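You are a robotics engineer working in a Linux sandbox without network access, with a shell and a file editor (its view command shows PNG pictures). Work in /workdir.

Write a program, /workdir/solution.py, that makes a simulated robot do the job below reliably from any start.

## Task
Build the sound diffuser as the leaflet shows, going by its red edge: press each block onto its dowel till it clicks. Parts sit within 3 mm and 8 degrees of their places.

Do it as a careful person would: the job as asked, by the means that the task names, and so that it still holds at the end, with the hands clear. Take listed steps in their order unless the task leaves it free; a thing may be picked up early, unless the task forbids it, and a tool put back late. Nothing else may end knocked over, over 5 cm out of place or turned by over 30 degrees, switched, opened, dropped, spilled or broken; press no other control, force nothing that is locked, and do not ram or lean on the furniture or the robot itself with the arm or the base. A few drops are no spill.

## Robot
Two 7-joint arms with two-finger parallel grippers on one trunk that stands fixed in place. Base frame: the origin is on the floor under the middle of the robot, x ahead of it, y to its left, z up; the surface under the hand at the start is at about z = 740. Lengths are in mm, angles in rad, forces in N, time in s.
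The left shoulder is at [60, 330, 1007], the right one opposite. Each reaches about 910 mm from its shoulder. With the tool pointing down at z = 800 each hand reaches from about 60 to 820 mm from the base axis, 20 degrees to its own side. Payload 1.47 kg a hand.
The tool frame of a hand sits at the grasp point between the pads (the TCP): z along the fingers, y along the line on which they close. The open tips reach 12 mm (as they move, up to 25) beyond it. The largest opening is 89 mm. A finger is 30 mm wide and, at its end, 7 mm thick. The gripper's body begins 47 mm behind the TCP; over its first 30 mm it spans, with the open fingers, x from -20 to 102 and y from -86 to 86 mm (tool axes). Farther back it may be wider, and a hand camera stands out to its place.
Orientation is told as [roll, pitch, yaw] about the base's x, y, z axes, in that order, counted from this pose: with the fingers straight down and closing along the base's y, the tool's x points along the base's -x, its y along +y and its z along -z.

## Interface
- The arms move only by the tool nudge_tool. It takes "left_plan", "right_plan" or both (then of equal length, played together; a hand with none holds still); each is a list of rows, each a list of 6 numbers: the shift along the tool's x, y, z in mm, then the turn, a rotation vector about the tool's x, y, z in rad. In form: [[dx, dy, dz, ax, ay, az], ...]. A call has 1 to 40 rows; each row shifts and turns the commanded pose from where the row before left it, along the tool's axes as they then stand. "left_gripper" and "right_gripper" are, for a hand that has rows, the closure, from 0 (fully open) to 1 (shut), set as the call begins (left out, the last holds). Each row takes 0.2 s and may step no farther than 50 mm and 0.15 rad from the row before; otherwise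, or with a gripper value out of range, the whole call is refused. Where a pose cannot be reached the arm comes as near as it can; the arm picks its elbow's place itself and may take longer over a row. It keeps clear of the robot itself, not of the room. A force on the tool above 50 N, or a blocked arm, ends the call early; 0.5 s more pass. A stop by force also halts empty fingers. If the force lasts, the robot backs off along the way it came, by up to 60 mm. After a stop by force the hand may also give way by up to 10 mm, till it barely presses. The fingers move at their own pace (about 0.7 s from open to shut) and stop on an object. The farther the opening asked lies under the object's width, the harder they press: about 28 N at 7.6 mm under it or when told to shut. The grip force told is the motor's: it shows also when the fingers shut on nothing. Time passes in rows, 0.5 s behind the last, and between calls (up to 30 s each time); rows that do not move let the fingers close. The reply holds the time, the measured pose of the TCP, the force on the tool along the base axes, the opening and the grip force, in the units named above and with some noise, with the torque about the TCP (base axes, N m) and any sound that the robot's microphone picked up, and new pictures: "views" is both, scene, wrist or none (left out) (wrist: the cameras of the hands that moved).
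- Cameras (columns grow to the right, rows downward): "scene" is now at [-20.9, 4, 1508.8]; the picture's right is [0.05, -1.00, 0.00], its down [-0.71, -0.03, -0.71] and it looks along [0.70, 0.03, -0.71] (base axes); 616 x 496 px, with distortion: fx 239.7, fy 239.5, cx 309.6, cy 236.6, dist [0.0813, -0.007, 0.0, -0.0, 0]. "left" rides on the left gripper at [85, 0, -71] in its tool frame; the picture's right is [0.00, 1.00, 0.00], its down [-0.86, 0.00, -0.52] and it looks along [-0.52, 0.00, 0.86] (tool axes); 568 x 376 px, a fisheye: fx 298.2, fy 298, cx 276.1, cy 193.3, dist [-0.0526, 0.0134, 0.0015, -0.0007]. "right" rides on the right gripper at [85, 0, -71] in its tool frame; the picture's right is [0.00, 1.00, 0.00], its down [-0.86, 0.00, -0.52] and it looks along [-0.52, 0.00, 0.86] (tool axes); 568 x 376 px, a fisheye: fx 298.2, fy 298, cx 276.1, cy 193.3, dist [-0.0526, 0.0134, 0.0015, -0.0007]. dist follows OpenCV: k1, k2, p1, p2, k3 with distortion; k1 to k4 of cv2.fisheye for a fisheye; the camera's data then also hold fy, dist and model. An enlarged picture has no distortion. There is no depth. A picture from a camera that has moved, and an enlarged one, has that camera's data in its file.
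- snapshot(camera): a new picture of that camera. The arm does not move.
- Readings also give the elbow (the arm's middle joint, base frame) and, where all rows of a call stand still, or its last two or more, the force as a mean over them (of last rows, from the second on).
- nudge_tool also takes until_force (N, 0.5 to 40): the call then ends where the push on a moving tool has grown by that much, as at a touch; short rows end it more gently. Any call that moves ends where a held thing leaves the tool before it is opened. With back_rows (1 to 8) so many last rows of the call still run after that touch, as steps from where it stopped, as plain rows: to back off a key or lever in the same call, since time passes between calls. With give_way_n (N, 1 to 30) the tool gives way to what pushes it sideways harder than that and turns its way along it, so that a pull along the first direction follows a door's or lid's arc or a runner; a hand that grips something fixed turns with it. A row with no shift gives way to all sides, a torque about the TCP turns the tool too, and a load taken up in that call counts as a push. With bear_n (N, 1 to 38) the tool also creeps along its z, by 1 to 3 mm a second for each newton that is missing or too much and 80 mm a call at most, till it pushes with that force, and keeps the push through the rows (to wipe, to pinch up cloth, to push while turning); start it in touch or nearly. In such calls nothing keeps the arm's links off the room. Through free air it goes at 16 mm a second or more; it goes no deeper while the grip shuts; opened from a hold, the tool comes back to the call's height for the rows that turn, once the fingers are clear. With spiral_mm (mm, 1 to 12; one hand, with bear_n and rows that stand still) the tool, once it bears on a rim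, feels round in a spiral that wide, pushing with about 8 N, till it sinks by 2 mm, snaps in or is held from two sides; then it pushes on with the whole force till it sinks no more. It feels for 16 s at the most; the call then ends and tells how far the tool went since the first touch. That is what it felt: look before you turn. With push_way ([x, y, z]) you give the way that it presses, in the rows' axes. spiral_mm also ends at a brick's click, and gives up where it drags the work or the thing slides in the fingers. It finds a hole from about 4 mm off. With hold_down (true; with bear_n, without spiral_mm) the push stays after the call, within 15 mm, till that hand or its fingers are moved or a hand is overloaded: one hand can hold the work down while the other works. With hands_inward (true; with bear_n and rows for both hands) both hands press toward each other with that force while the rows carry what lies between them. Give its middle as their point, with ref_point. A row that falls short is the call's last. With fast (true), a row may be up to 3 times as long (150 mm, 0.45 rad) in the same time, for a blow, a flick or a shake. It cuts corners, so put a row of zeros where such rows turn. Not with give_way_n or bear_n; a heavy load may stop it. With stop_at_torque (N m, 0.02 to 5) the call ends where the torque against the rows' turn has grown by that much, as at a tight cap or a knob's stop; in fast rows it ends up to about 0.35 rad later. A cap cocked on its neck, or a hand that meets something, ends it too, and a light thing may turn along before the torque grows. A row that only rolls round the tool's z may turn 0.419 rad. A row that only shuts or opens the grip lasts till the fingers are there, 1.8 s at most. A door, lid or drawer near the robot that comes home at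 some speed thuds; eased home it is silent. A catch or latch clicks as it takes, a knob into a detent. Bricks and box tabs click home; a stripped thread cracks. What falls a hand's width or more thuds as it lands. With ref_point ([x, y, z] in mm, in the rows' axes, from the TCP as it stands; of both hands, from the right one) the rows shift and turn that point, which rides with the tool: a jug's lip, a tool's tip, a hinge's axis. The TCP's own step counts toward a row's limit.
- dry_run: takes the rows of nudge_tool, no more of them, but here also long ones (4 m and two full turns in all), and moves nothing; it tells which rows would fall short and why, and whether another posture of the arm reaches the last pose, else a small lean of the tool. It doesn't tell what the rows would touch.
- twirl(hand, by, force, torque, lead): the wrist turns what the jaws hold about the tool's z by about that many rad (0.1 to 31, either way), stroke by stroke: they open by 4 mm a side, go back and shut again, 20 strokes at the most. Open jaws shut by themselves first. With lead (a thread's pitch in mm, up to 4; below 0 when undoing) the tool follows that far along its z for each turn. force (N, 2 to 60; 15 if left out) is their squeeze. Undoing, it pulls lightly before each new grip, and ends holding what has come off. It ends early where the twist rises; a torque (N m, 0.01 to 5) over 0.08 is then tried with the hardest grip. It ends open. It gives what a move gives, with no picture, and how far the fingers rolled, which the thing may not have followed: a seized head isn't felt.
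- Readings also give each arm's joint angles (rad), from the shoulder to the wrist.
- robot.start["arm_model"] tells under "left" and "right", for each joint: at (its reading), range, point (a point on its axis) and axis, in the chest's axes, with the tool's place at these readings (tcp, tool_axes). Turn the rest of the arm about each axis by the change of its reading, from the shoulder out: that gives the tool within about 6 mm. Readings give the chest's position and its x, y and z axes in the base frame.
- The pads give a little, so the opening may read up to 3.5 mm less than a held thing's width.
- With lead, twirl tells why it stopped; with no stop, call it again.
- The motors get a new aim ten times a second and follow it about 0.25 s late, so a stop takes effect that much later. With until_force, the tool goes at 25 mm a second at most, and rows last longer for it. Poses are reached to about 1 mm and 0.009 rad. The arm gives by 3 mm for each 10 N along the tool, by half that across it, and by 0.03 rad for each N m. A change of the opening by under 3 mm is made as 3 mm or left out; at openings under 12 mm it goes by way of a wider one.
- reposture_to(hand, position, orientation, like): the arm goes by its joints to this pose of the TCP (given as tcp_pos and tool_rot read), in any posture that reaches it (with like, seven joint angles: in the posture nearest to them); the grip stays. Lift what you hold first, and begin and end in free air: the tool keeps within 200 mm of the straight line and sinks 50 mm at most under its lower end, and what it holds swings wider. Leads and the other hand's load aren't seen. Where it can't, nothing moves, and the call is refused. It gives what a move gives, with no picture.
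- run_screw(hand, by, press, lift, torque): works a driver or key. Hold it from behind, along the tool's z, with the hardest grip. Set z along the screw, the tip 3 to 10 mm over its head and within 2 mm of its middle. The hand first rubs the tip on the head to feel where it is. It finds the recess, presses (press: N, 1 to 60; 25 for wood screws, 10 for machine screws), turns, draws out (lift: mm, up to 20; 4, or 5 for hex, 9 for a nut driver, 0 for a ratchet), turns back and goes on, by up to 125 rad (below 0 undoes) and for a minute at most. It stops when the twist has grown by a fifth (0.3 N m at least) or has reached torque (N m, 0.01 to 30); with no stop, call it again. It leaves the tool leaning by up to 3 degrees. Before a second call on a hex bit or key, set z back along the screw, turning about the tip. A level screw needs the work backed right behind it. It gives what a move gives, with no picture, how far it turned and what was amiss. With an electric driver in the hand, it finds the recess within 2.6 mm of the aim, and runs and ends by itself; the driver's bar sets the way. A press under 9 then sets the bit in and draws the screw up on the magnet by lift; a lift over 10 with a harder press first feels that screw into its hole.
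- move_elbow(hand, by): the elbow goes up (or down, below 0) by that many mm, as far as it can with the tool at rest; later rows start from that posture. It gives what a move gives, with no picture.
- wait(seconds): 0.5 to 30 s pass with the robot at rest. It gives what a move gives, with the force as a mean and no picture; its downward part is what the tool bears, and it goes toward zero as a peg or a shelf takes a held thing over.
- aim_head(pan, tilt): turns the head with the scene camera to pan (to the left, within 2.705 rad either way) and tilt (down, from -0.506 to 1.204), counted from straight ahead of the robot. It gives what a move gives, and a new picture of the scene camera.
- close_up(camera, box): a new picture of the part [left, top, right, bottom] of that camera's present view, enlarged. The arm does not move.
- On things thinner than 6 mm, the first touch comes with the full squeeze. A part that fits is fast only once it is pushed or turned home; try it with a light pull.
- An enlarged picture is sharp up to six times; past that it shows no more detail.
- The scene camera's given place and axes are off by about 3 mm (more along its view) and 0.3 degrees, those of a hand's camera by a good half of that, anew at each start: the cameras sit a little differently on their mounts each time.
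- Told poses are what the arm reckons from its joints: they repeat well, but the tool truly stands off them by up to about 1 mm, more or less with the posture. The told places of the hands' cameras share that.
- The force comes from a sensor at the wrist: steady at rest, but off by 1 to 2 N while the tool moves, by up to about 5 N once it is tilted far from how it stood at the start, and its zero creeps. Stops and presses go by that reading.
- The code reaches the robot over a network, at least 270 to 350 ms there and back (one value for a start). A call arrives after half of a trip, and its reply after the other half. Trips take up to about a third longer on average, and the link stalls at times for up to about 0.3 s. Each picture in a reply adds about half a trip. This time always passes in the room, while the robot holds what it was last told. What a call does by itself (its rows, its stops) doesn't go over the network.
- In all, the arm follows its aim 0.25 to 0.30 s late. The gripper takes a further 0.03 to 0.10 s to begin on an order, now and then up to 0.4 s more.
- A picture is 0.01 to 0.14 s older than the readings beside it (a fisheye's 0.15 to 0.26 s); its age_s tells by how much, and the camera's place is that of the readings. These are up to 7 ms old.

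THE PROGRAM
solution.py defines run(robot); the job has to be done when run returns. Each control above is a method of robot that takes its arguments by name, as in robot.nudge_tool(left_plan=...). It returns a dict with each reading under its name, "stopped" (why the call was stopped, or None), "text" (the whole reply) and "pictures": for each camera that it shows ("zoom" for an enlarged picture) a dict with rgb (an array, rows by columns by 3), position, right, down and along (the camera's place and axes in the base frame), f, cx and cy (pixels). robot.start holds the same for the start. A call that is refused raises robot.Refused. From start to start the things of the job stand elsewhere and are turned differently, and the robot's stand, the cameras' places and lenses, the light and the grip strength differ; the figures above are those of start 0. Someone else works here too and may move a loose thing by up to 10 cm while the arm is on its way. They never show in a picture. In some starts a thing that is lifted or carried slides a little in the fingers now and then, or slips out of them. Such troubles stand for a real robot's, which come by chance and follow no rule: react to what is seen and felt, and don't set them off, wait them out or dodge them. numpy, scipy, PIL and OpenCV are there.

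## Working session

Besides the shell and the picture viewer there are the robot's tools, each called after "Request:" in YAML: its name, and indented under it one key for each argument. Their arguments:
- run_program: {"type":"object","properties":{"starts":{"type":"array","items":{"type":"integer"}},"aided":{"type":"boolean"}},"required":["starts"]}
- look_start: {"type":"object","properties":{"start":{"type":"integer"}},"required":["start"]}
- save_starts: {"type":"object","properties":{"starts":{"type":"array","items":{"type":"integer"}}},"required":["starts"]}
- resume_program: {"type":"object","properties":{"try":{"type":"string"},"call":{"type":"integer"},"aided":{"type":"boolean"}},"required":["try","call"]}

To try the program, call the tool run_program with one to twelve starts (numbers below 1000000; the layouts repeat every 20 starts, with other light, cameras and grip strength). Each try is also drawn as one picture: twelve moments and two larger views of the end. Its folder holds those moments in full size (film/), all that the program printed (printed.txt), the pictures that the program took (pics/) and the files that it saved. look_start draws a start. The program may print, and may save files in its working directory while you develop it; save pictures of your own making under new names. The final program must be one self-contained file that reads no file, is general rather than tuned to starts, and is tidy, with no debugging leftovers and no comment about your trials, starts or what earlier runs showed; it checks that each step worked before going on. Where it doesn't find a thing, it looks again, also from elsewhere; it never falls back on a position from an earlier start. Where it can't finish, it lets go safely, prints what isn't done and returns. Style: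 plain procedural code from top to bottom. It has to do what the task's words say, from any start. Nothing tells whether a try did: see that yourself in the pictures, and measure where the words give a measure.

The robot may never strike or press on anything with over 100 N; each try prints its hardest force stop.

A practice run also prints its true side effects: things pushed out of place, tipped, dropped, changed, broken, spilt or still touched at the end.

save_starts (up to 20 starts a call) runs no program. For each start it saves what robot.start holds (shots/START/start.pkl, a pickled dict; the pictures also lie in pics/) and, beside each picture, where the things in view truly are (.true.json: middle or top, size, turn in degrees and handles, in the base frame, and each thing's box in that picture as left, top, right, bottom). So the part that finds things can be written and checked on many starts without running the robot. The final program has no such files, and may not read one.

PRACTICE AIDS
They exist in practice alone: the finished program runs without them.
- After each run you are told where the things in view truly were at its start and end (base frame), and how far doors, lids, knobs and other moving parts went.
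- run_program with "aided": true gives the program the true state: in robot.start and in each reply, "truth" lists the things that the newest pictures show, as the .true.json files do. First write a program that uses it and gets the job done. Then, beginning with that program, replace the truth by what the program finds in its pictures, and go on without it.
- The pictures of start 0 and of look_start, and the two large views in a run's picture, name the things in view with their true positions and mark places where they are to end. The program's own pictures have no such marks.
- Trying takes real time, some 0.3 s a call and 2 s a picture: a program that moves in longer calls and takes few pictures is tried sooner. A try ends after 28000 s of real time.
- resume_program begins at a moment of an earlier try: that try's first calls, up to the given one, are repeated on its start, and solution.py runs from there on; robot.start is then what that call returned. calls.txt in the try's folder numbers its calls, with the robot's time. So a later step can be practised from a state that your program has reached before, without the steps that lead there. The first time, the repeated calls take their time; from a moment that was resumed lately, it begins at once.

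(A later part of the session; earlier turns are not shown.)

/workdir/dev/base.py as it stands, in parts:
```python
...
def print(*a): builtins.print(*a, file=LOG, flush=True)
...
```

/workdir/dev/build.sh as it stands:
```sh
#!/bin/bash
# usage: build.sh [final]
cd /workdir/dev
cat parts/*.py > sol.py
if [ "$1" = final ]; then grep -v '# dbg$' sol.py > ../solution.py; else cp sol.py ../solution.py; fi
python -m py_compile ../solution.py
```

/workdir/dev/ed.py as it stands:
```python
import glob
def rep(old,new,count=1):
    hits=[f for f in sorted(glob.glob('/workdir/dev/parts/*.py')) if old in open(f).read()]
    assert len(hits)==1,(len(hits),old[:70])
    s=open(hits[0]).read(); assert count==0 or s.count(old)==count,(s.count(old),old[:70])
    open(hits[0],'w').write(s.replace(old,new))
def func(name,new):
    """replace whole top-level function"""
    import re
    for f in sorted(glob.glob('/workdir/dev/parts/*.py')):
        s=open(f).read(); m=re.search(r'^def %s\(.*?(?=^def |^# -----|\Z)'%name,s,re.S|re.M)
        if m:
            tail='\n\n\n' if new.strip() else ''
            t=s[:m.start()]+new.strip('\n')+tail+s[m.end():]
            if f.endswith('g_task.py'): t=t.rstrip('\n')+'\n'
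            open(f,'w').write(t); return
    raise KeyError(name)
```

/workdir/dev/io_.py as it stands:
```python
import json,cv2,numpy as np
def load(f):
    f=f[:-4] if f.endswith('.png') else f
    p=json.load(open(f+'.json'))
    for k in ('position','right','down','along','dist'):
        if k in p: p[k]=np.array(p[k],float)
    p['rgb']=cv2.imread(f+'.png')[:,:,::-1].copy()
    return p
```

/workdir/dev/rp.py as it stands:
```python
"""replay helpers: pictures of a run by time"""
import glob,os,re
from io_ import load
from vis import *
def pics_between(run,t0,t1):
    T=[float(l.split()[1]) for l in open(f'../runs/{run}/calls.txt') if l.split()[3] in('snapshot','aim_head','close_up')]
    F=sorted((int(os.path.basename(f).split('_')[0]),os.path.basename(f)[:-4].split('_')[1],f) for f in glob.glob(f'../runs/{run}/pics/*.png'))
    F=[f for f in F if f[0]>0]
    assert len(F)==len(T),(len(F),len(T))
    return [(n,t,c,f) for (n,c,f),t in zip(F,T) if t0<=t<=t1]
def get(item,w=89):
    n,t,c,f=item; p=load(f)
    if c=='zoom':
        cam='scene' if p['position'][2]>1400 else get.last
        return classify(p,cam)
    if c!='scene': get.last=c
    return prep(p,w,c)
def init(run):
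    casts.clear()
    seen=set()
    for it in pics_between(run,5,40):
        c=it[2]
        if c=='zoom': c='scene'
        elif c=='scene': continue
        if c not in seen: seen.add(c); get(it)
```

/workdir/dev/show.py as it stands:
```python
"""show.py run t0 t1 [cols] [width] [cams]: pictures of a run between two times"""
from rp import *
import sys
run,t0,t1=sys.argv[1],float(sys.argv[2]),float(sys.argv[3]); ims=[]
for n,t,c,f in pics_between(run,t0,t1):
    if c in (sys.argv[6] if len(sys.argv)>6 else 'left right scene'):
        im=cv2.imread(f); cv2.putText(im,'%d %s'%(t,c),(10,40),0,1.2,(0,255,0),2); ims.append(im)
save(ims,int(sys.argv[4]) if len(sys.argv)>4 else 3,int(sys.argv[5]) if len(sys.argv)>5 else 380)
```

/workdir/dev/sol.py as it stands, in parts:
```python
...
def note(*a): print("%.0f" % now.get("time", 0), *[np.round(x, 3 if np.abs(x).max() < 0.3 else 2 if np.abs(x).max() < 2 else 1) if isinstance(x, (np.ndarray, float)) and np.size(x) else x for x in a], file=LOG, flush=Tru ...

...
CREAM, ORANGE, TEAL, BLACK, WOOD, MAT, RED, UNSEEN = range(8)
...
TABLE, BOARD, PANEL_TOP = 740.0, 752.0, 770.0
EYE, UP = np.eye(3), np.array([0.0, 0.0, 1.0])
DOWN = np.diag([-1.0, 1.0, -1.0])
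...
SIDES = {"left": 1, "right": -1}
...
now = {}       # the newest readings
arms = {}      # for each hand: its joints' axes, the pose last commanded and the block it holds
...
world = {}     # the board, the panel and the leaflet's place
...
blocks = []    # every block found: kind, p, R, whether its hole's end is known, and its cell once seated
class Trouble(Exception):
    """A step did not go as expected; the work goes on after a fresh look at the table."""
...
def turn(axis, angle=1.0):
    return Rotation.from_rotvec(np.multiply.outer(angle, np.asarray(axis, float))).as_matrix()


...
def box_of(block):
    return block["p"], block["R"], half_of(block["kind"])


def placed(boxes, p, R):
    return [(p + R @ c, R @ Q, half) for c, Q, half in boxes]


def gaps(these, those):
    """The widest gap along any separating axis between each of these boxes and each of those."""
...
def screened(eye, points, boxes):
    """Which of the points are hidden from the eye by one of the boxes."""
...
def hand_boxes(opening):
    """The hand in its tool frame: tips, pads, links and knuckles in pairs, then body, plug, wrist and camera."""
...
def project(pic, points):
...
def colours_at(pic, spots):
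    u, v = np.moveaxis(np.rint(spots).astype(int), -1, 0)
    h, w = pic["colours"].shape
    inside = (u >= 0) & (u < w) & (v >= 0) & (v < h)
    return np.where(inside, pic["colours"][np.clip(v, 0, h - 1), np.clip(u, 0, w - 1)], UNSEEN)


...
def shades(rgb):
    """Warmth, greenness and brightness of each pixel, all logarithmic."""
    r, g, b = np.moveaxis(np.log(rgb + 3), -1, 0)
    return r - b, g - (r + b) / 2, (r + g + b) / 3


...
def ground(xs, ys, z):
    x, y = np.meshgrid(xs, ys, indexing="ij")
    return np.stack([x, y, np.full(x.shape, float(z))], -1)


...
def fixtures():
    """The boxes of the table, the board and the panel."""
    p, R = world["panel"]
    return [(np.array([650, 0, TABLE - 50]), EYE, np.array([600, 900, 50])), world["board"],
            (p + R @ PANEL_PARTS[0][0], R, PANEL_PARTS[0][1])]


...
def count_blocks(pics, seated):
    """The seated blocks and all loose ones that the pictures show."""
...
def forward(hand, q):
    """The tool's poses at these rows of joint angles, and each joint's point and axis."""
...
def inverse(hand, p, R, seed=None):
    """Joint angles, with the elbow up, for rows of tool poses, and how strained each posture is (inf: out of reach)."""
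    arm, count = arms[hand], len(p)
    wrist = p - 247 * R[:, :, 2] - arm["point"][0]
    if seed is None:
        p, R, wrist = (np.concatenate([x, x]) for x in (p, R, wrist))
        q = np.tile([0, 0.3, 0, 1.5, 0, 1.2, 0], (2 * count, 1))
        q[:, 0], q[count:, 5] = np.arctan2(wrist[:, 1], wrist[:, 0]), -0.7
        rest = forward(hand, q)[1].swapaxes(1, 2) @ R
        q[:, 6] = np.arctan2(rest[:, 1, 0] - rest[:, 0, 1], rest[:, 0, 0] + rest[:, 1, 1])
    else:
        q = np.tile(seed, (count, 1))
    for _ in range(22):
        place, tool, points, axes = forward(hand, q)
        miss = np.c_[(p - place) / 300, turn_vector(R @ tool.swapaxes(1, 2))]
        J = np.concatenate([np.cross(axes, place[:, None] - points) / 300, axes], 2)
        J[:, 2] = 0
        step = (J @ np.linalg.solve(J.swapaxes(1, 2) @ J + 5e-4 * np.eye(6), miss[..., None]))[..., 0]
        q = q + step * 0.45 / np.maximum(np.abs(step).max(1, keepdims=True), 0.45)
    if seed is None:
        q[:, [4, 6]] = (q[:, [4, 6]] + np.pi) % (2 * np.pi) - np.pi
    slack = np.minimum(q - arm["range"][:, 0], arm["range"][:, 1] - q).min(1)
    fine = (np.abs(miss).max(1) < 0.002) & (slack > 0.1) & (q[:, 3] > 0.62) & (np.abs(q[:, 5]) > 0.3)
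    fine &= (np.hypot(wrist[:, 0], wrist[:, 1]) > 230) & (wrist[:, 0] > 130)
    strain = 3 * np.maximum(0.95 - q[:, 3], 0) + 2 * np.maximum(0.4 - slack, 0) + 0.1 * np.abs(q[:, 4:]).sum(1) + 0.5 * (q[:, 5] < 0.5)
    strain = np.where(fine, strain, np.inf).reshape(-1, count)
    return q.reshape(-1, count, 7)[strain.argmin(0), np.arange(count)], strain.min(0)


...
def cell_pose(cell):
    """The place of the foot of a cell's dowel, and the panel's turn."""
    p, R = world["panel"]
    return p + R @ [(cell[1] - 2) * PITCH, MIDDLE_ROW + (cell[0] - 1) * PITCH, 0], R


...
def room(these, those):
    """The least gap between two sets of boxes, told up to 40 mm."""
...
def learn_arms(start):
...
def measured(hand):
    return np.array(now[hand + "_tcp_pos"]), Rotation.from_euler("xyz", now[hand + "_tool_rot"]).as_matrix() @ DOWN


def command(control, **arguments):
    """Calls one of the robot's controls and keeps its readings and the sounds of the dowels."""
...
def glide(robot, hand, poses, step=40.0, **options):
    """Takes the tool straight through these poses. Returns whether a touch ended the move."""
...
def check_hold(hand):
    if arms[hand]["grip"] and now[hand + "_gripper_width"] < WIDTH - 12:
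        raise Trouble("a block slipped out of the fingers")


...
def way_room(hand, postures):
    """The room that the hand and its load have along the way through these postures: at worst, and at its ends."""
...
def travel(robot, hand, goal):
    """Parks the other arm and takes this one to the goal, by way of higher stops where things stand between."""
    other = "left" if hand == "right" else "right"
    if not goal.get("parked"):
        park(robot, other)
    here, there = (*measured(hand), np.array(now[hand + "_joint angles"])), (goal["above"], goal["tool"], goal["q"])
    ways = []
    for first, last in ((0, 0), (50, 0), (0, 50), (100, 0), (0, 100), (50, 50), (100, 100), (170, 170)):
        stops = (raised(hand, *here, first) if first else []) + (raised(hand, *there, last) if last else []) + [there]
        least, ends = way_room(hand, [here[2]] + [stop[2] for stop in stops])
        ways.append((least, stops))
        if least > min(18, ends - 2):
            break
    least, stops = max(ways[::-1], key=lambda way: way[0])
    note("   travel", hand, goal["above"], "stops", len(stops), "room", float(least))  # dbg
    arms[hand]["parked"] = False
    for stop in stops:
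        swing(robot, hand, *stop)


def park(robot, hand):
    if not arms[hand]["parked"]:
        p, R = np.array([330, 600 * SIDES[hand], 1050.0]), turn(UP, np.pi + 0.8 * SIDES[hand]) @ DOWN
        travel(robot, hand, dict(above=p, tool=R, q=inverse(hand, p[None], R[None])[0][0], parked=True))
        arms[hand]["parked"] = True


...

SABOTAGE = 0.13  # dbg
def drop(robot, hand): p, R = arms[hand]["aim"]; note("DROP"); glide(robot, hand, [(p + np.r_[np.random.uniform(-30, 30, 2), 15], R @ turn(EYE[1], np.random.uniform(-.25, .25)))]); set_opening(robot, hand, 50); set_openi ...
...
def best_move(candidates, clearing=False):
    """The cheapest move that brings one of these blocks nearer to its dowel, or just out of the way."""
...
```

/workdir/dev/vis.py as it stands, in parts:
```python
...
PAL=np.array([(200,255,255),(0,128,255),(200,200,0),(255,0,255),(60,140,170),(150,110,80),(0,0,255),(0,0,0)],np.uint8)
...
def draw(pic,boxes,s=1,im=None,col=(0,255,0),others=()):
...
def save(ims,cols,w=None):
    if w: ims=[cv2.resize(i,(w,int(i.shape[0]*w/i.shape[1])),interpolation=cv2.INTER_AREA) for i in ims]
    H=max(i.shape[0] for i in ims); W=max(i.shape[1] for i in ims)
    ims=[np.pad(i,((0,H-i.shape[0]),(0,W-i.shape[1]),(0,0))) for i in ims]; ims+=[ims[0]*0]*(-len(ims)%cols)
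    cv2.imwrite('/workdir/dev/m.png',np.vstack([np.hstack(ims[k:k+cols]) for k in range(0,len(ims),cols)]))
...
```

```bash
cd /workdir/dev; cp sol.py /tmp/x.py; cat >> /tmp/x.py <<'EOF'


def run(robot):
    now.update(robot.start); learn_arms(robot.start); world.update(board=None, panel=None, leaflet=None, figure=None)
    for hand in SIDES: park(robot, hand)
    rng = np.random.default_rng(int(abs(robot.start["left_tcp_pos"][0]) * 10)); hand = "right"; out = []
    while now["time"] < 420:
        p = np.array([rng.uniform(340, 440), rng.uniform(-220, 220), rng.uniform(840, 900) if out else 1000])
        R = turn(UP, rng.uniform(0, 6.28)) @ DOWN @ turn(EYE[1], rng.uniform(-1.3, 1.3))
        q, s = inverse(hand, p[None], R[None]); q = q[0]
        if s[0] == np.inf: continue
        a = np.array(now[hand + "_joint angles"]); n = int(np.abs(q - a).max() / 1.0) + 1
        path = np.linspace(a, q, 30); P, Q = forward(hand, path)[:2]
        boxes = [(np.array([650, 0, 690.]), EYE, np.array([600, 900, 50])), (np.array([700, 0, 740.]), EYE, np.array([190, 900, 140]))]
        if min(room(placed(hand_boxes(89), x, y), boxes) for x, y in zip(P, Q)) < 15: continue
        for k in range(1, n + 1):
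            b = a + (q - a) * k / n; c = np.array(now[hand + "_joint angles"]); t0 = now["time"]
            place, tool = [x[0] for x in forward(hand, b[None])[:2]]
            try:
                r = robot.reposture_to(hand=hand, position=place.tolist(), orientation=Rotation.from_matrix(tool @ DOWN).as_euler("xyz").tolist(), like=b.tolist())
                now.update(r); how = "ok"; arms[hand]["aim"] = place, tool
            except robot.Refused as e:
                how = "refused " + str(e)
                try:
                    glide(robot, hand, list(zip(*forward(hand, np.linspace(c, b, 9)[1:])[:2])))
                except (Trouble, robot.Refused) as e: how += " GLIDE " + str(e)
            out.append((how, c, b, np.array(now[hand + "_joint angles"]), now["time"] - t0, now["text"][:0]))
    pickle.dump(out, open("legs.pkl", "wb"))
EOF
cp /tmp/x.py ../solution.py
```

```text
(no output)
```

Request:
run_program:
  starts: [8,4]

```text
start 8: the program ran to its end; ended at 422 s after 205 calls; force stops 0; side effects: none; picture: runs/015_start8/film.png
truly, at the start (base frame, mm): diffuser backing panel middle [608.0, -141.0, 765.0], turned -89.0 degrees; tall diffuser block middle [800.0, -55.0, 771.0], turned 31.0 degrees; tall diffuser block middle [731.0, -193.0, 771.0], turned -99.0 degrees; tall diffuser block middle [734.0, 52.0, 771.0], turned -117.0 degrees; tall diffuser block middle [756.0, -369.0, 804.0], turned -89.0 degrees; high diffuser block middle [671.0, 21.0, 792.0], turned -89.0 degrees; high diffuser block middle [687.0, -301.0, 771.0], turned 148.0 degrees; high diffuser block middle [651.0, 78.0, 771.0], turned 160.0 degrees; high diffuser block middle [681.0, -371.0, 792.0], turned -89.0 degrees; low diffuser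 block middle [652.0, -458.0, 771.0], turned 162.0 degrees; low diffuser block middle [681.0, 151.0, 771.0], turned 97.0 degrees; low diffuser block middle [566.0, 5.0, 771.0], turned 76.0 degrees; low diffuser block middle [604.0, -301.0, 779.0], turned -89.0 degrees; short diffuser block middle [581.0, 67.0, 767.0], turned 105.0 degrees; short diffuser block middle [606.0, -373.0, 767.0], turned -89.0 degrees; short diffuser block middle [598.0, 188.0, 767.0], turned 93.0 degrees
truly, at the end (base frame, mm): diffuser backing panel middle [608.0, -141.0, 765.0], turned -89.0 degrees; tall diffuser block middle [800.0, -55.0, 771.0], turned 31.0 degrees; tall diffuser block middle [731.0, -193.0, 771.0], turned -99.0 degrees; tall diffuser block middle [734.0, 52.0, 771.0], turned -117.0 degrees; tall diffuser block middle [756.0, -369.0, 804.0], turned -89.0 degrees; high diffuser block middle [671.0, 21.0, 792.0], turned -89.0 degrees; high diffuser block middle [687.0, -301.0, 771.0], turned 148.0 degrees; high diffuser block middle [651.0, 78.0, 771.0], turned 160.0 degrees; high diffuser block middle [681.0, -371.0, 792.0], turned -89.0 degrees; low diffuser block middle [652.0, -458.0, 771.0], turned 162.0 degrees; low diffuser block middle [681.0, 151.0, 771.0], turned 97.0 degrees; low diffuser block middle [566.0, 5.0, 771.0], turned 76.0 degrees; low diffuser block middle [604.0, -301.0, 779.0], turned -89.0 degrees; short diffuser block middle [581.0, 67.0, 767.0], turned 105.0 degrees; short diffuser block middle [606.0, -373.0, 767.0], turned -89.0 degrees; short diffuser block middle [598.0, 188.0, 767.0], turned 93.0 degrees

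start 4: the program ran to its end; ended at 422 s after 208 calls; force stops 0; side effects: none; picture: runs/015_start4/film.png
truly, at the start (base frame, mm): diffuser backing panel middle [616.0, -50.0, 765.0], turned -90.0 degrees; tall diffuser block middle [759.0, 110.0, 804.0], turned -90.0 degrees; tall diffuser block middle [759.0, -210.0, 804.0], turned -90.0 degrees; tall diffuser block middle [772.0, 197.0, 771.0], turned -72.0 degrees; tall diffuser block middle [791.0, -275.0, 771.0], turned -98.0 degrees; high diffuser block middle [682.0, 127.0, 771.0], turned -171.0 degrees; high diffuser block middle [734.0, -132.0, 771.0], turned -91.0 degrees; high diffuser block middle [684.0, 182.0, 792.0], turned -90.0 degrees; high diffuser block middle [684.0, -227.0, 771.0], turned -159.0 degrees; low diffuser block middle [742.0, -379.0, 771.0], turned 160.0 degrees; low diffuser block middle [677.0, 304.0, 771.0], turned 160.0 degrees; low diffuser block middle [572.0, 120.0, 771.0], turned 88.0 degrees; low diffuser block middle [609.0, -210.0, 779.0], turned -90.0 degrees; short diffuser block middle [563.0, 185.0, 767.0], turned 162.0 degrees; short diffuser block middle [603.0, -268.0, 767.0], turned 112.0 degrees; short diffuser block middle [533.0, 283.0, 767.0], turned -154.0 degrees
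truly, at the end (base frame, mm): diffuser backing panel middle [616.0, -50.0, 765.0], turned -90.0 degrees; tall diffuser block middle [759.0, 110.0, 804.0], turned -90.0 degrees; tall diffuser block middle [759.0, -210.0, 804.0], turned -90.0 degrees; tall diffuser block middle [772.0, 197.0, 771.0], turned -72.0 degrees; tall diffuser block middle [791.0, -275.0, 771.0], turned -98.0 degrees; high diffuser block middle [682.0, 127.0, 771.0], turned -171.0 degrees; high diffuser block middle [734.0, -132.0, 771.0], turned -91.0 degrees; high diffuser block middle [684.0, 182.0, 792.0], turned -90.0 degrees; high diffuser block middle [684.0, -227.0, 771.0], turned -159.0 degrees; low diffuser block middle [742.0, -379.0, 771.0], turned 160.0 degrees; low diffuser block middle [677.0, 304.0, 771.0], turned 160.0 degrees; low diffuser block middle [572.0, 120.0, 771.0], turned 88.0 degrees; low diffuser block middle [609.0, -210.0, 779.0], turned -90.0 degrees; short diffuser block middle [563.0, 185.0, 767.0], turned 162.0 degrees; short diffuser block middle [603.0, -268.0, 767.0], turned 112.0 degrees; short diffuser block middle [533.0, 283.0, 767.0], turned -154.0 degrees
```

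```bash
cd /workdir/dev; ./build.sh; cat > t_legs.py <<'EOF'
from rp import *
import pickle
np.set_printoptions(precision=1,suppress=True,linewidth=200)
st=pickle.load(open('/workdir/shots/4/start.pkl','rb')); now.update(st); learn_arms(st)
L=sum([pickle.load(open(f'../runs/015_start{s}/legs.pkl','rb')) for s in (8,4)],[])
ok=[l for l in L if l[0]=='ok']; d=np.array([np.abs(l[2]-l[1]).max() for l in ok]); t=np.array([l[4] for l in ok]); e=np.array([np.abs(l[2]-l[3]).max() for l in ok])
k=np.polyfit(d,t,1); res=t-np.polyval(k,d); print(len(L),len(ok),k,np.percentile(res,[5,50,90,97,100]).round(2),np.percentile(e,[50,90,97,100]).round(2).tolist())
for l,r,x in zip(ok,res,e):
    if r>.7 or x>.2: print('slow %.1f'%r,l[1],l[2],l[3])
for l in L:
    if l[0]!='ok':
        p,R=forward('right',l[2][None])[:2]; print(l[0][8:22],l[0][45:100],l[1],l[2],'diff %.2f'%np.abs(l[2]-l[3]).max(),p[0].round(),R[0,:,2],'%.1f'%l[4])
EOF
python t_legs.py | head -40
```

```text
406 403 [0.9 1.3] [-0.1 -0.   0.1  0.7  0.8] [0.03, 0.1, 0.19, 0.37]
slow 0.0 [ 0.4 -0.1  0.1  2.5  0.7  0.7 -0.8] [ 0.7 -0.  -0.   2.4  0.3  0.8  0.1] [ 0.5 -0.   0.2  2.4  0.3  0.8  0.1]
slow -0.1 [ 0.5 -0.   0.2  2.4  0.3  0.8  0.1] [ 0.9  0.  -0.   2.3 -0.   0.9  1.1] [ 0.5  0.   0.3  2.2 -0.   0.9  1.1]
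slow 0.7 [ 0.6  0.2 -0.   2.3  1.3  0.8 -2.2] [ 0.7  0.7 -0.   1.5  0.9  1.2 -2.2] [ 0.7  0.6 -0.   1.5  0.9  1.2 -2.2]
slow 0.8 [ 0.9  0.7  0.   1.3  0.2  1.3 -2.1] [ 0.5  0.1  0.   2.   0.3  1.  -1.8] [ 0.5  0.1  0.   2.   0.3  1.1 -1.8]
slow 0.8 [ 0.2 -0.4 -0.   2.7  0.4  0.8 -1.4] [ 1.2  0.4  0.   1.8 -0.6  1.2 -1. ] [ 1.2  0.4  0.   1.8 -0.6  1.2 -1. ]
slow 0.8 [ 1.2  0.4  0.   1.8 -0.6  1.2 -1. ] [ 1.1  0.7  0.   1.4 -0.3  1.4 -0.4] [ 1.   0.7  0.   1.4 -0.3  1.5 -0.4]
slow 0.7 [ 0.8  0.1  0.   2.2 -0.1  0.9  0.2] [ 0.9  0.2 -0.   2.1 -0.4  0.8 -0.6] [ 0.8  0.2  0.1  2.1 -0.4  0.8 -0.6]
slow 0.7 [ 1.3  0.3 -0.   2.  -0.8  1.2 -0.9] [ 1.2  0.4 -0.   1.9 -0.5  1.  -1.5] [ 1.2  0.4  0.   1.9 -0.5  1.  -1.5]
slow 0.8 [ 0.7 -0.1  0.   2.4 -0.2  0.7 -0. ] [ 0.7 -0.2  0.   2.6 -0.3  0.5  0.9] [ 0.7 -0.2  0.1  2.6 -0.3  0.5  0.8]
slow 0.7 [ 0.4 -0.4 -0.   2.8 -0.2  0.5  0.4] [ 0.6  0.1 -0.   2.1 -0.1  1.   0.2] [ 0.6  0.1  0.1  2.1 -0.1  1.   0.2]
slow 0.7 [ 0.8  0.6  0.   1.3 -0.   1.6 -0. ] [0.6 0.3 0.  1.9 0.2 1.3 0.4] [0.6 0.3 0.  1.9 0.2 1.3 0.4]
slow 0.8 [-0.8 -0.3 -0.   2.1 -0.   1.3  0. ] [-0.3  0.1 -0.   1.7  0.3  1.5 -0.7] [-0.4  0.1  0.2  1.7  0.3  1.5 -0.7]
slow -0.1 [ 0.4 -0.1  0.   2.4  0.1  1.  -2.6] [ 0.7 -0.1  0.   2.4 -0.4  0.9 -1.8] [ 0.5 -0.1  0.2  2.4 -0.4  0.9 -1.8]
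slow 0.0 [ 0.5 -0.1  0.2  2.4 -0.4  0.9 -1.8] [ 1.  -0.   0.   2.5 -0.9  0.9 -0.9] [ 0.6 -0.   0.4  2.5 -0.9  0.9 -0.9]
slow 0.7 [ 0.8  0.3 -0.   2.3 -1.5  0.4  1.7] [ 0.4  0.2  0.   2.4 -1.5 -0.4  0.9] [ 0.4  0.2  0.   2.4 -1.5 -0.4  0.9]
slow -0.1 [ 1.  -0.  -0.   2.7  0.9 -0.6  1.9] [ 0.6 -0.   0.1  2.7  0.  -0.6  1.5] [ 0.8 -0.  -0.1  2.7  0.1 -0.6  1.5]
slow -0.0 [ 0.8 -0.  -0.1  2.7  0.1 -0.6  1.5] [ 0.4 -0.   0.   2.7 -0.7 -0.6  1.1] [ 0.7 -0.  -0.3  2.7 -0.7 -0.6  1.1]
slow 0.0 [ 0.3 -0.   0.2  2.6 -1.  -0.1  0.6] [ 0.8  0.   0.   2.5 -0.2  0.3  0.4] [ 0.5  0.   0.4  2.5 -0.2  0.3  0.5]
slow -0.1 [ 0.5  0.   0.2  2.4  0.4  0.9 -0.2] [0.8 0.1 0.  2.3 0.1 1.  0.6] [0.6 0.1 0.2 2.3 0.1 1.  0.6]
it found no wa GLIDE the right hand was stopped: None [ 0.8  0.4  0.1  1.9  0.1  1.3 -1.6] [ 1.3  0.7  0.   1.4 -0.7  1.6 -0.8] diff 0.06 [343. 149. 891.] [ 0.5 -0.5 -0.7] 3.5
it found no wa  [ 1.1  0.7  0.1  1.4 -0.4  1.2 -0.3] [ 1.3  0.9  0.   1.1 -0.7  1.6 -0.9] diff 0.09 [365. 184. 852.] [ 0.5 -0.5 -0.7] 3.2
it found no wa GLIDE the right hand was stopped: None [ 1.2  0.6  0.   1.6 -1.   1.3 -0.1] [ 1.3  0.8  0.   1.5 -1.1  1.3 -1. ] diff 0.57 [397. 211. 886.] [ 0.8 -0.3 -0.5] 2.2
```

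```bash
cd /workdir/dev; cp sol.py /tmp/x.py; cat >> /tmp/x.py <<'EOF'


def run(robot):
    s = dict(robot.start); now.update(s); hand = "right"
    np.set_printoptions(precision=2, suppress=True, linewidth=200)
    learn_arms(s)
    a = np.array(now[hand + "_joint angles"]); print("at", a, measured(hand)[0], measured(hand)[1][:, 2], now["right_gripper_width"])
    def go(b):
        place, tool = [x[0] for x in forward(hand, b[None])[:2]]
        try:
            now.update(robot.reposture_to(hand=hand, position=place.tolist(), orientation=Rotation.from_matrix(tool @ DOWN).as_euler("xyz").tolist(), like=b.tolist())); return True
        except robot.Refused as e:
            return False
    for j in (0, 1, 3, 4, 5, 6):
        res = []
        for d in (0.3, -0.3):
            b = a.copy(); b[j] += d
            if forward(hand, b[None])[0][0, 2] < 900: res.append("low"); continue
            ok = go(b); res.append(ok)
            if ok: res.append(go(a))
        print(j, res)
EOF
cp /tmp/x.py ../solution.py; python - <<'EOF'
import pickle
s=pickle.load(open('/workdir/shots/4/start.pkl','rb')); print(list(s))
EOF
```

```text
['stopped', 'text', 'time', 'left_tcp_pos', 'left_tool_rot', 'left_ft_force', 'left_moment', 'left_gripper_width', 'left_grip_force', 'left_joint angles', 'left_elbow', 'right_tcp_pos', 'right_tool_rot', 'right_ft_force', 'right_moment', 'right_gripper_width', 'right_grip_force', 'right_joint angles', 'right_elbow', 'chest position', 'chest axes', 'head pan, tilt', 'pictures', 'arm_model']
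```

Request:
resume_program:
  try: "014_start8"
  call: 221

```text
start 8: the program ran to its end; ended at 437 s after 20 calls; force stops 0; side effects: w block2 is still touched; picture: runs/016_start8/film.png
truly, at the start (base frame, mm): diffuser backing panel middle [608.0, -141.0, 765.0], turned -89.0 degrees; tall diffuser block middle [800.0, -55.0, 771.0], turned 31.0 degrees; tall diffuser block middle [731.0, -193.0, 771.0], turned -99.0 degrees; tall diffuser block middle [734.0, 52.0, 771.0], turned -117.0 degrees; tall diffuser block middle [756.0, -369.0, 804.0], turned -89.0 degrees; high diffuser block middle [671.0, 21.0, 792.0], turned -89.0 degrees; high diffuser block middle [687.0, -301.0, 771.0], turned 148.0 degrees; high diffuser block middle [651.0, 78.0, 771.0], turned 160.0 degrees; high diffuser block middle [681.0, -371.0, 792.0], turned -89.0 degrees; low diffuser block middle [652.0, -458.0, 771.0], turned 162.0 degrees; low diffuser block middle [681.0, 151.0, 771.0], turned 97.0 degrees; low diffuser block middle [566.0, 5.0, 771.0], turned 76.0 degrees; low diffuser block middle [604.0, -301.0, 779.0], turned -89.0 degrees; short diffuser block middle [581.0, 67.0, 767.0], turned 105.0 degrees; short diffuser block middle [606.0, -373.0, 767.0], turned -89.0 degrees; short diffuser block middle [598.0, 188.0, 767.0], turned 93.0 degrees
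truly, at the end (base frame, mm): diffuser backing panel middle [606.0, -143.0, 765.0], turned -88.0 degrees; tall diffuser block middle [801.0, -55.0, 771.0], turned 31.0 degrees; tall diffuser block middle [731.0, -193.0, 771.0], turned -99.0 degrees; tall diffuser block middle [734.0, 52.0, 771.0], turned -118.0 degrees; tall diffuser block middle [756.0, -369.0, 804.0], turned -89.0 degrees; high diffuser block middle [672.0, 21.0, 792.0], turned -89.0 degrees; high diffuser block middle [688.0, -301.0, 771.0], turned 149.0 degrees; high diffuser block middle [651.0, 78.0, 771.0], turned 160.0 degrees; high diffuser block middle [681.0, -371.0, 792.0], turned -89.0 degrees; low diffuser block middle [653.0, -458.0, 995.0], turned -20.0 degrees; low diffuser block middle [574.0, -105.0, 798.0], turned -89.0 degrees; low diffuser block middle [653.0, -142.0, 798.0], turned 92.0 degrees; low diffuser block middle [612.0, -65.0, 798.0], turned -88.0 degrees; short diffuser block middle [576.0, -145.0, 786.0], turned 91.0 degrees; short diffuser block middle [616.0, -182.0, 785.0], turned -88.0 degrees; short diffuser block middle [613.0, -104.0, 785.0], turned 92.0 degrees
at [-0.12  0.13  0.07  1.89  2.48 -0.34 -2.34] [ 622.4 -448.8 1013.1] [ 0.73 -0.23 -0.65] 38.1
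0 [True, True, True, True]
1 ['low', True, True]
3 ['low', True, True]
4 [True, True, True, True]
5 [True, True, True, True]
6 [True, True, True, True]
```

```bash
cd /workdir/dev; ./build.sh
cat > e1.py <<'EOF'
from ed import *
func("swing",'''
def swing(robot, hand, p, R, q):
    """Goes to a pose by the joints, in legs so short that the robot takes no way of its own choosing."""
    start = np.array(now[hand + "_joint angles"])
    postures = np.linspace(start, q, int(np.abs(q - start).max() / 0.9) + 2)[1:]
    for posture, (place, tool) in zip(postures, [*zip(*forward(hand, postures)[:2])][:-1] + [(p, R)]):
        angles = Rotation.from_matrix(tool @ DOWN).as_euler("xyz")
        try:
            reply = command(robot.reposture_to, hand=hand, position=place.tolist(), orientation=angles.tolist(), like=posture.tolist())
        except robot.Refused:
            note("   refused", np.array(now[hand + "_joint angles"]), posture)  # dbg
            between = np.linspace(now[hand + "_joint angles"], posture, 9)[1:-1]
            glide(robot, hand, [*zip(*forward(hand, between)[:2]), (place, tool)])
            continue
        arms[hand]["aim"] = measured(hand) if reply["stopped"] else (place, tool)
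        check_hold(hand)
        if reply["stopped"]:
            raise Trouble(f"the {hand} arm was stopped: {reply['stopped']}")
    if np.abs(q - now[hand + "_joint angles"]).max() > 0.4: note("   posture differs", q, np.array(now[hand + "_joint angles"]))  # dbg
''')
func("raised",'''
def raised(hand, q, by):
    """A stop above this posture, where the shoulder has lifted the whole arm by that angle."""
    q = q - by * np.eye(7)[1]
    p, R = forward(hand, q[None])[:2]
    return [(p[0], R[0], q)] if by else []
''')
rep('''    here, there = (*measured(hand), np.array(now[hand + "_joint angles"])), (goal["above"], goal["tool"], goal["q"])
    ways = []
    for first, last in ((0, 0), (50, 0), (0, 50), (100, 0), (0, 100), (50, 50), (100, 100), (170, 170)):
        stops = (raised(hand, *here, first) if first else []) + (raised(hand, *there, last) if last else []) + [there]
        least, ends = way_room(hand, [here[2]] + [stop[2] for stop in stops])
''','''    here, ways = np.array(now[hand + "_joint angles"]), []
    for first, last in ((0, 0), (0.12, 0), (0, 0.12), (0.25, 0), (0, 0.25), (0.12, 0.12), (0.25, 0.25), (0.45, 0.45)):
        stops = raised(hand, here, first) + raised(hand, goal["q"], last) + [(goal["above"], goal["tool"], goal["q"])]
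        least, ends = way_room(hand, [here] + [stop[2] for stop in stops])
''')
rep("q[:, 0], q[count:, 5] = np.arctan2(wrist[:, 1], wrist[:, 0]), -0.7","q[:, 0], q[count:, 5] = -SIDES[hand] * np.arctan2(wrist[:, 1], wrist[:, 0]), -0.7")
rep("fine &= (np.hypot(wrist[:, 0], wrist[:, 1]) > 230) & (wrist[:, 0] > 130)","fine &= (np.hypot(wrist[:, 0], wrist[:, 1]) > 230) & (wrist[:, 0] > 130) & (q[:, 0] < 1.12)")
rep("SABOTAGE = 0.13 ","SABOTAGE = 0.0 ")
EOF
python e1.py; ./build.sh; cat > sv.py <<'EOF'
"""load a saved survey:  from sv import *; pics,F=survey_at('014_start13',t)"""
from rp import *
import pickle,time,sys
np.set_printoptions(precision=1,suppress=True,linewidth=200)
st=pickle.load(open('/workdir/shots/0/start.pkl','rb')); now.update(st); learn_arms(st)
def times(run): return sorted(int(f[-8:-4]) for f in glob.glob(f'../runs/{run}/sv_*.pkl'))
def survey_at(run,t,count=True):
    t=min(times(run),key=lambda x:abs(x-t)); w,seated,pics=pickle.load(open(f'../runs/{run}/sv_{t:04d}.pkl','rb')); world.update(w)
    for p in pics: p['smooth']=cv2.GaussianBlur(p['rgb'].astype(np.float32),(0,0),0.8)
    blocks[:]=count_blocks(pics,seated) if count else seated
    return pics
def brief(): return " ".join("%d:%d,%d,%d%s(%.1f)"%(b["kind"],*b["p"],"" if b["flat"] else "*",b['share']) for b in blocks if not b["cell"])
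def crops(pics,c,size=60,n=8,out=150):
    ims=[]
    for p in pics:
        u,v=np.rint(project(p,c)).astype(int); h,w=p['colours'].shape; r=int(size*p['f']/np.linalg.norm(p['position']-c))
        if 0<=u<w and 0<=v<h and p['colours'][v,u]!=UNSEEN:
            im=draw(p,[box_of(b) for b in blocks if not b['cell']],2); im=np.pad(im,((2*r,2*r),(2*r,2*r),(0,0)))[2*v:2*v+4*r,2*u:2*u+4*r]
            cl=np.pad(PAL[p['colours']],((r,r),(r,r),(0,0)))[v:v+2*r,u:u+2*r]
            ims.append((r,np.vstack([cv2.resize(im,(out,out),interpolation=cv2.INTER_AREA),cv2.resize(cl,(out,out))])))
    ims=[i for r,i in sorted(ims,key=lambda x:-x[0])[:n]]
    return ims+[np.zeros((2*out,out,3),np.uint8)]*(n-len(ims))
EOF
python - <<'EOF'
from sv import *
print([a['axis'][:2].round(2).tolist() for a in arms.values()])
pics=survey_at('014_start13',1000); print(times('014_start13')); print(brief(), [b['cell'] for b in blocks if b['cell']])
H=[b for b in blocks if not b['cell'] and b['kind']==2][0]; T=min([b for b in blocks if not b['cell'] and b['kind']==3],key=lambda b:abs(b['p'][1]+90))
print(gaps([box_of(H)],[box_of(T)]+fixtures()[-1:]),H['R'][:,2],T['R'][:,2])
for b in (H,T): m=best_move([b]); print(m and (m['aim'],m['info']))
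keep=blocks[:]; blocks[:]=[b for b in keep if not b['cell']]
for b in (H,T): m=best_move([b]); print('empty panel',m and (m['aim'],m['info']))
blocks[:]=keep; save(crops(pics,H['p']+[25,10,0],110,4,280),4)
EOF
```

```text
[[[0.0, 0.0, -1.0], [-0.75, 0.66, 0.0]], [[0.0, 0.0, 1.0], [-1.0, -0.01, 0.0]]]
[68, 112, 219, 253, 299, 354, 410, 446, 675, 722, 993, 1041, 1070, 1118, 1169, 1220, 1248, 1519, 1569, 1600, 1649, 1698, 1726, 1773, 1805, 1834, 1881, 1937, 1993, 2028, 2054, 2081, 2129, 2182, 2210, 2258, 2284, 2332, 2361, 2410, 2461, 2511]
3:790,-90,771(0.9) 2:728,-116,770(0.8) 3:803,191,771(0.9) 3:802,122,771(0.9) 3:758,-273,804(0.9) 0:872,-45,875*(0.7) [(1, 3), (1, 1), (0, 1), (1, 0), (2, 2), (2, 0), (0, 4), (1, 4), (2, 3)]
[[ 3.  -0.5]] [0.6 0.8 0. ] [ 0.1  1.  -0. ]
None
('lay', ('tilt 23 lean 12 end 0 room 3.7 open 64', None, [0.3, 1.1, 0.0, 0.9, 0.3, 0.8, 1.8]))
empty panel ('lay', ('tilt 16 lean -12 end 0 room 4.9 open 64', None, [0.2, 1.0, 0.0, 1.1, 0.3, 1.1, 2.2]))
empty panel ('lay', ('tilt 23 lean 12 end 0 room 3.7 open 64', None, [0.3, 1.1, 0.0, 0.9, 0.3, 0.8, 1.8]))
```

View /workdir/dev/m.png

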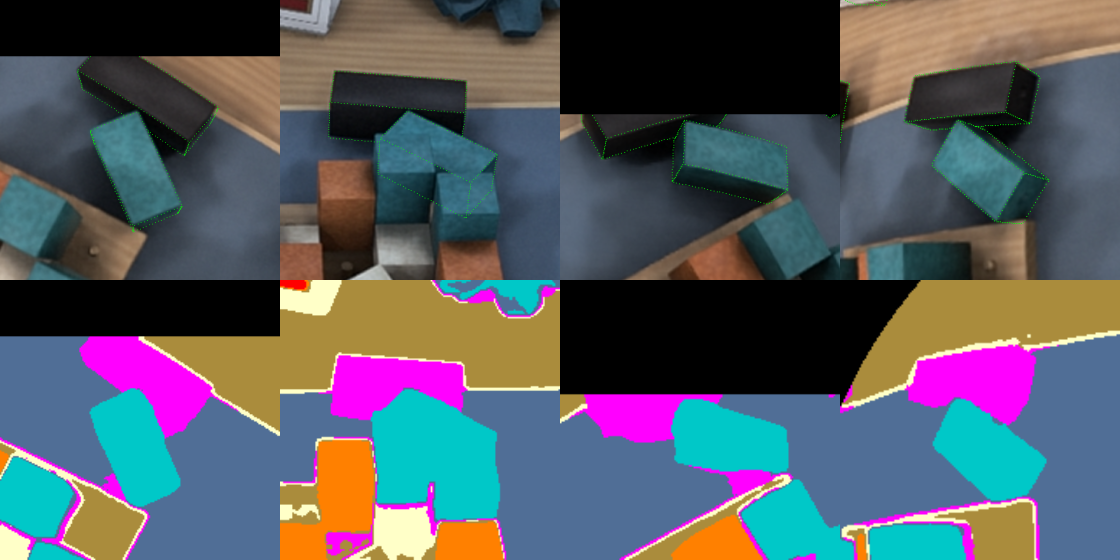

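```bash
cd /workdir/dev; python - <<'EOF'
from sv import *
ims=[]
for run,t,c in (('014_start13',299,[568,-58,794]),('014_start15',420,[568,-51,790]),('014_start7',420,[427,-3,759]),('014_start11',500,[419,113,759]),('014_start16',2500,[403,-110,767])):
    pics=survey_at(run,t); print(run,times(run)[:12],len(pics),[x for x in brief().split() if x[0]=='0' or '*' in x]); ims+=crops(pics,np.array(c,float),50,8,125)
save(ims,8)
EOF
```

```text
014_start13 [68, 112, 219, 253, 299, 354, 410, 446, 675, 722, 993, 1041] 13 ['0:808,-40,917*(0.7)']
014_start15 [145, 190, 241, 293, 344, 370, 416, 456, 504, 545, 593, 802] 13 ['0:904,254,766*(0.5)']
014_start7 [83, 134, 210, 306, 356, 384, 430, 481, 528, 557, 603, 673] 13 []
014_start11 [83, 205, 238, 296, 387, 417, 464, 660, 709, 829, 876, 1149] 13 ['0:802,6,906*(0.6)']
014_start16 [78, 218, 266, 310, 358, 424, 487, 530, 578, 747, 794, 843] 13 ['0:649,209,770(0.7)']
```

View /workdir/dev/m.png

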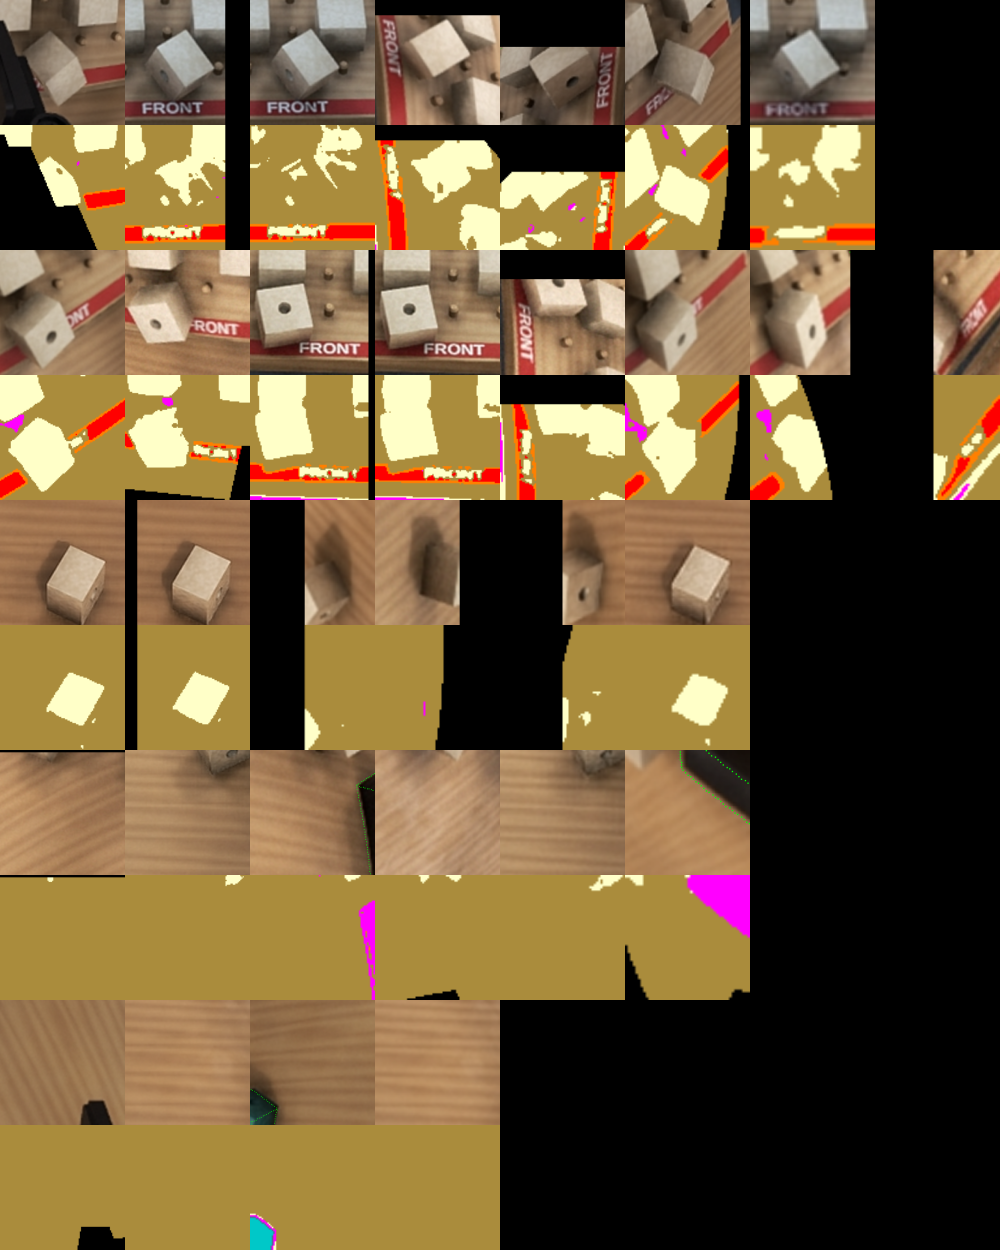

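```bash
cd /workdir/dev; cat > col3.py <<'EOF'
from sv import *
np.set_printoptions(precision=2)
for s in (4,5,7,10,11,13,14,15,16,17):
    run=f'014_start{s}'; init(run); C=dict(casts); T=times(run)
    for t in T:
        pics=survey_at(run,t,False)
        if sum(b['kind']==0 for b in blocks)>=2: break
    out={}
    for i,p in enumerate(pics):
        cam='scene' if i<3 else 'left' if i<3+(len(pics)-3)//2 else 'right'
        warm,green,bright=shades(cv2.GaussianBlur(p['smooth'],(0,0),.8)); warm=warm-C[cam]
        wood=p['colours']==WOOD; w0=np.median(warm[wood]); b0=np.median(bright[wood]); boxes=[box_of(b) for b in blocks]
        def take(P,name):
            P=P[~screened(p['position'],P,boxes)]; u=project(p,P); k=colours_at(p,u)!=UNSEEN; u=np.rint(u[k]).astype(int)
            out.setdefault((cam,name),[]).append(np.c_[warm[u[:,1],u[:,0]]-w0,bright[u[:,1],u[:,0]]-b0,np.full(len(u),w0)])
        g=np.array(list(itertools.product(np.linspace(-1,1,7),repeat=2)))
        for b in blocks:
            if b['kind']==0:
                take(b['p']+np.c_[g*14,np.full(49,15.5)]@b['R'].T,'top')
                for Q in turn(UP,np.arange(4)*np.pi/2): take(b['p']+np.c_[np.full(49,19.5),g[:,0]*14,g[:,1]*10]@(b['R']@Q).T,'side')
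        for c in np.ndindex(3,5):
            if c not in [b['cell'] for b in blocks]: take(cell_pose(c)[0]+np.c_[g*17,np.zeros(49)][np.abs(g).max(1)>.9]@world['panel'][1].T,'panel')
        take(ground(np.arange(280,480,15),np.arange(-300,300,15),TABLE).reshape(-1,3),'table')
    for cam in ('scene','left'):
        print(s,cam[0],'w0 %.2f'%np.median(np.vstack(out[cam,'table'])[:,2]),' | '.join('%s %.2f %.2f %.2f b%.1f'%(n,*np.percentile(np.vstack(out[cam,n])[:,0],[5,50,95]),np.median(np.vstack(out[cam,n])[:,1])) for n in ('top','side','panel','table') if len(np.vstack(out.get((cam,n),[np.zeros((0,3))])))))
EOF
python col3.py
```

```text
4 s w0 0.76 top -0.37 -0.33 -0.20 b0.3 | side -0.21 -0.11 0.50 b-0.6 | panel -0.09 -0.01 0.45 b-0.4 | table -0.08 -0.00 0.04 b-0.0
4 l w0 0.75 top -0.35 -0.30 -0.20 b0.3 | side -0.20 -0.09 0.61 b-0.9 | panel -0.12 -0.01 0.28 b-0.2 | table -0.09 0.00 0.07 b-0.1
5 s w0 0.72 top -0.41 -0.38 -0.34 b0.3 | side -0.31 -0.14 -0.04 b-0.1 | panel -0.35 -0.06 0.06 b0.0 | table -0.06 -0.00 0.06 b-0.0
5 l w0 0.69 top -0.39 -0.35 -0.24 b0.3 | side -0.24 -0.10 0.04 b-0.4 | panel -0.36 -0.03 0.06 b0.0 | table -0.17 -0.04 0.08 b0.0
7 s w0 0.78 top -0.42 -0.38 -0.34 b0.4 | side -0.29 -0.20 -0.10 b-0.1 | panel -0.10 -0.06 -0.01 b0.1 | table -0.09 -0.00 0.04 b0.0
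7 l w0 0.74 top -0.38 -0.35 -0.31 b0.4 | side -0.21 -0.10 0.08 b-0.4 | panel -0.06 -0.03 0.01 b0.1 | table -0.18 -0.03 0.07 b0.0
10 s w0 0.78 top -0.42 -0.38 -0.34 b0.5 | side -0.29 -0.19 -0.06 b-0.1 | panel -0.10 -0.05 0.02 b0.0 | table -0.06 0.00 0.04 b0.0
10 l w0 0.74 top -0.37 -0.34 -0.30 b0.4 | side -0.19 -0.09 0.07 b-0.5 | panel -0.09 -0.02 0.01 b0.1 | table -0.16 -0.04 0.07 b-0.0
11 s w0 0.77 top -0.39 -0.37 -0.33 b0.5 | side -0.25 -0.17 -0.08 b-0.1 | panel -0.09 -0.05 0.00 b0.0 | table -0.08 -0.00 0.04 b-0.0
11 l w0 0.75 top -0.36 -0.34 -0.31 b0.4 | side -0.27 -0.14 0.02 b-0.4 | panel -0.06 -0.02 0.02 b0.0 | table -0.12 0.01 0.09 b-0.0
13 s w0 0.79 top -0.37 -0.35 -0.32 b0.5 | side -0.27 -0.19 -0.10 b-0.2 | panel -0.31 -0.05 -0.01 b0.0 | table -0.07 -0.00 0.03 b-0.0
13 l w0 0.76 top -0.33 -0.31 -0.28 b0.4 | side -0.19 -0.12 -0.02 b-0.4 | panel -0.19 -0.02 0.02 b-0.1 | table -0.08 0.03 0.08 b-0.1
14 s w0 0.78 top -0.41 -0.37 -0.32 b0.5 | side -0.25 -0.17 -0.02 b-0.2 | panel -0.09 -0.05 -0.01 b0.1 | table -0.07 0.00 0.05 b-0.0
14 l w0 0.75 top -0.37 -0.33 -0.29 b0.4 | side -0.21 -0.12 0.04 b-0.5 | panel -0.08 -0.03 0.01 b0.0 | table -0.14 -0.02 0.09 b-0.1
15 s w0 0.75 top -0.41 -0.38 -0.34 b0.4 | side -0.28 -0.16 -0.06 b-0.1 | panel -0.13 -0.05 0.03 b0.0 | table -0.08 -0.00 0.05 b-0.0
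15 l w0 0.73 top -0.39 -0.36 -0.30 b0.4 | side -0.29 -0.11 0.04 b-0.3 | panel -0.11 -0.03 0.01 b0.1 | table -0.15 -0.04 0.08 b0.1
16 s w0 0.77 top -0.39 -0.37 -0.33 b0.3 | side -0.22 -0.14 -0.07 b-0.3 | panel -0.08 -0.04 0.01 b-0.1 | table -0.55 -0.01 0.04 b-0.0
16 l w0 0.73 top -0.38 -0.36 -0.30 b0.3 | side -0.22 -0.12 -0.01 b-0.3 | panel -0.07 -0.01 0.03 b-0.1 | table -0.25 -0.04 0.02 b-0.1
17 s w0 0.78 top -0.39 -0.36 -0.33 b0.5 | side -0.26 -0.20 -0.09 b-0.1 | panel -0.10 -0.05 0.00 b0.0 | table -0.06 0.00 0.04 b-0.0
17 l w0 0.75 top -0.35 -0.32 -0.29 b0.4 | side -0.19 -0.10 0.04 b-0.5 | panel -0.07 -0.02 0.01 b0.0 | table -0.13 -0.02 0.07 b-0.0
```

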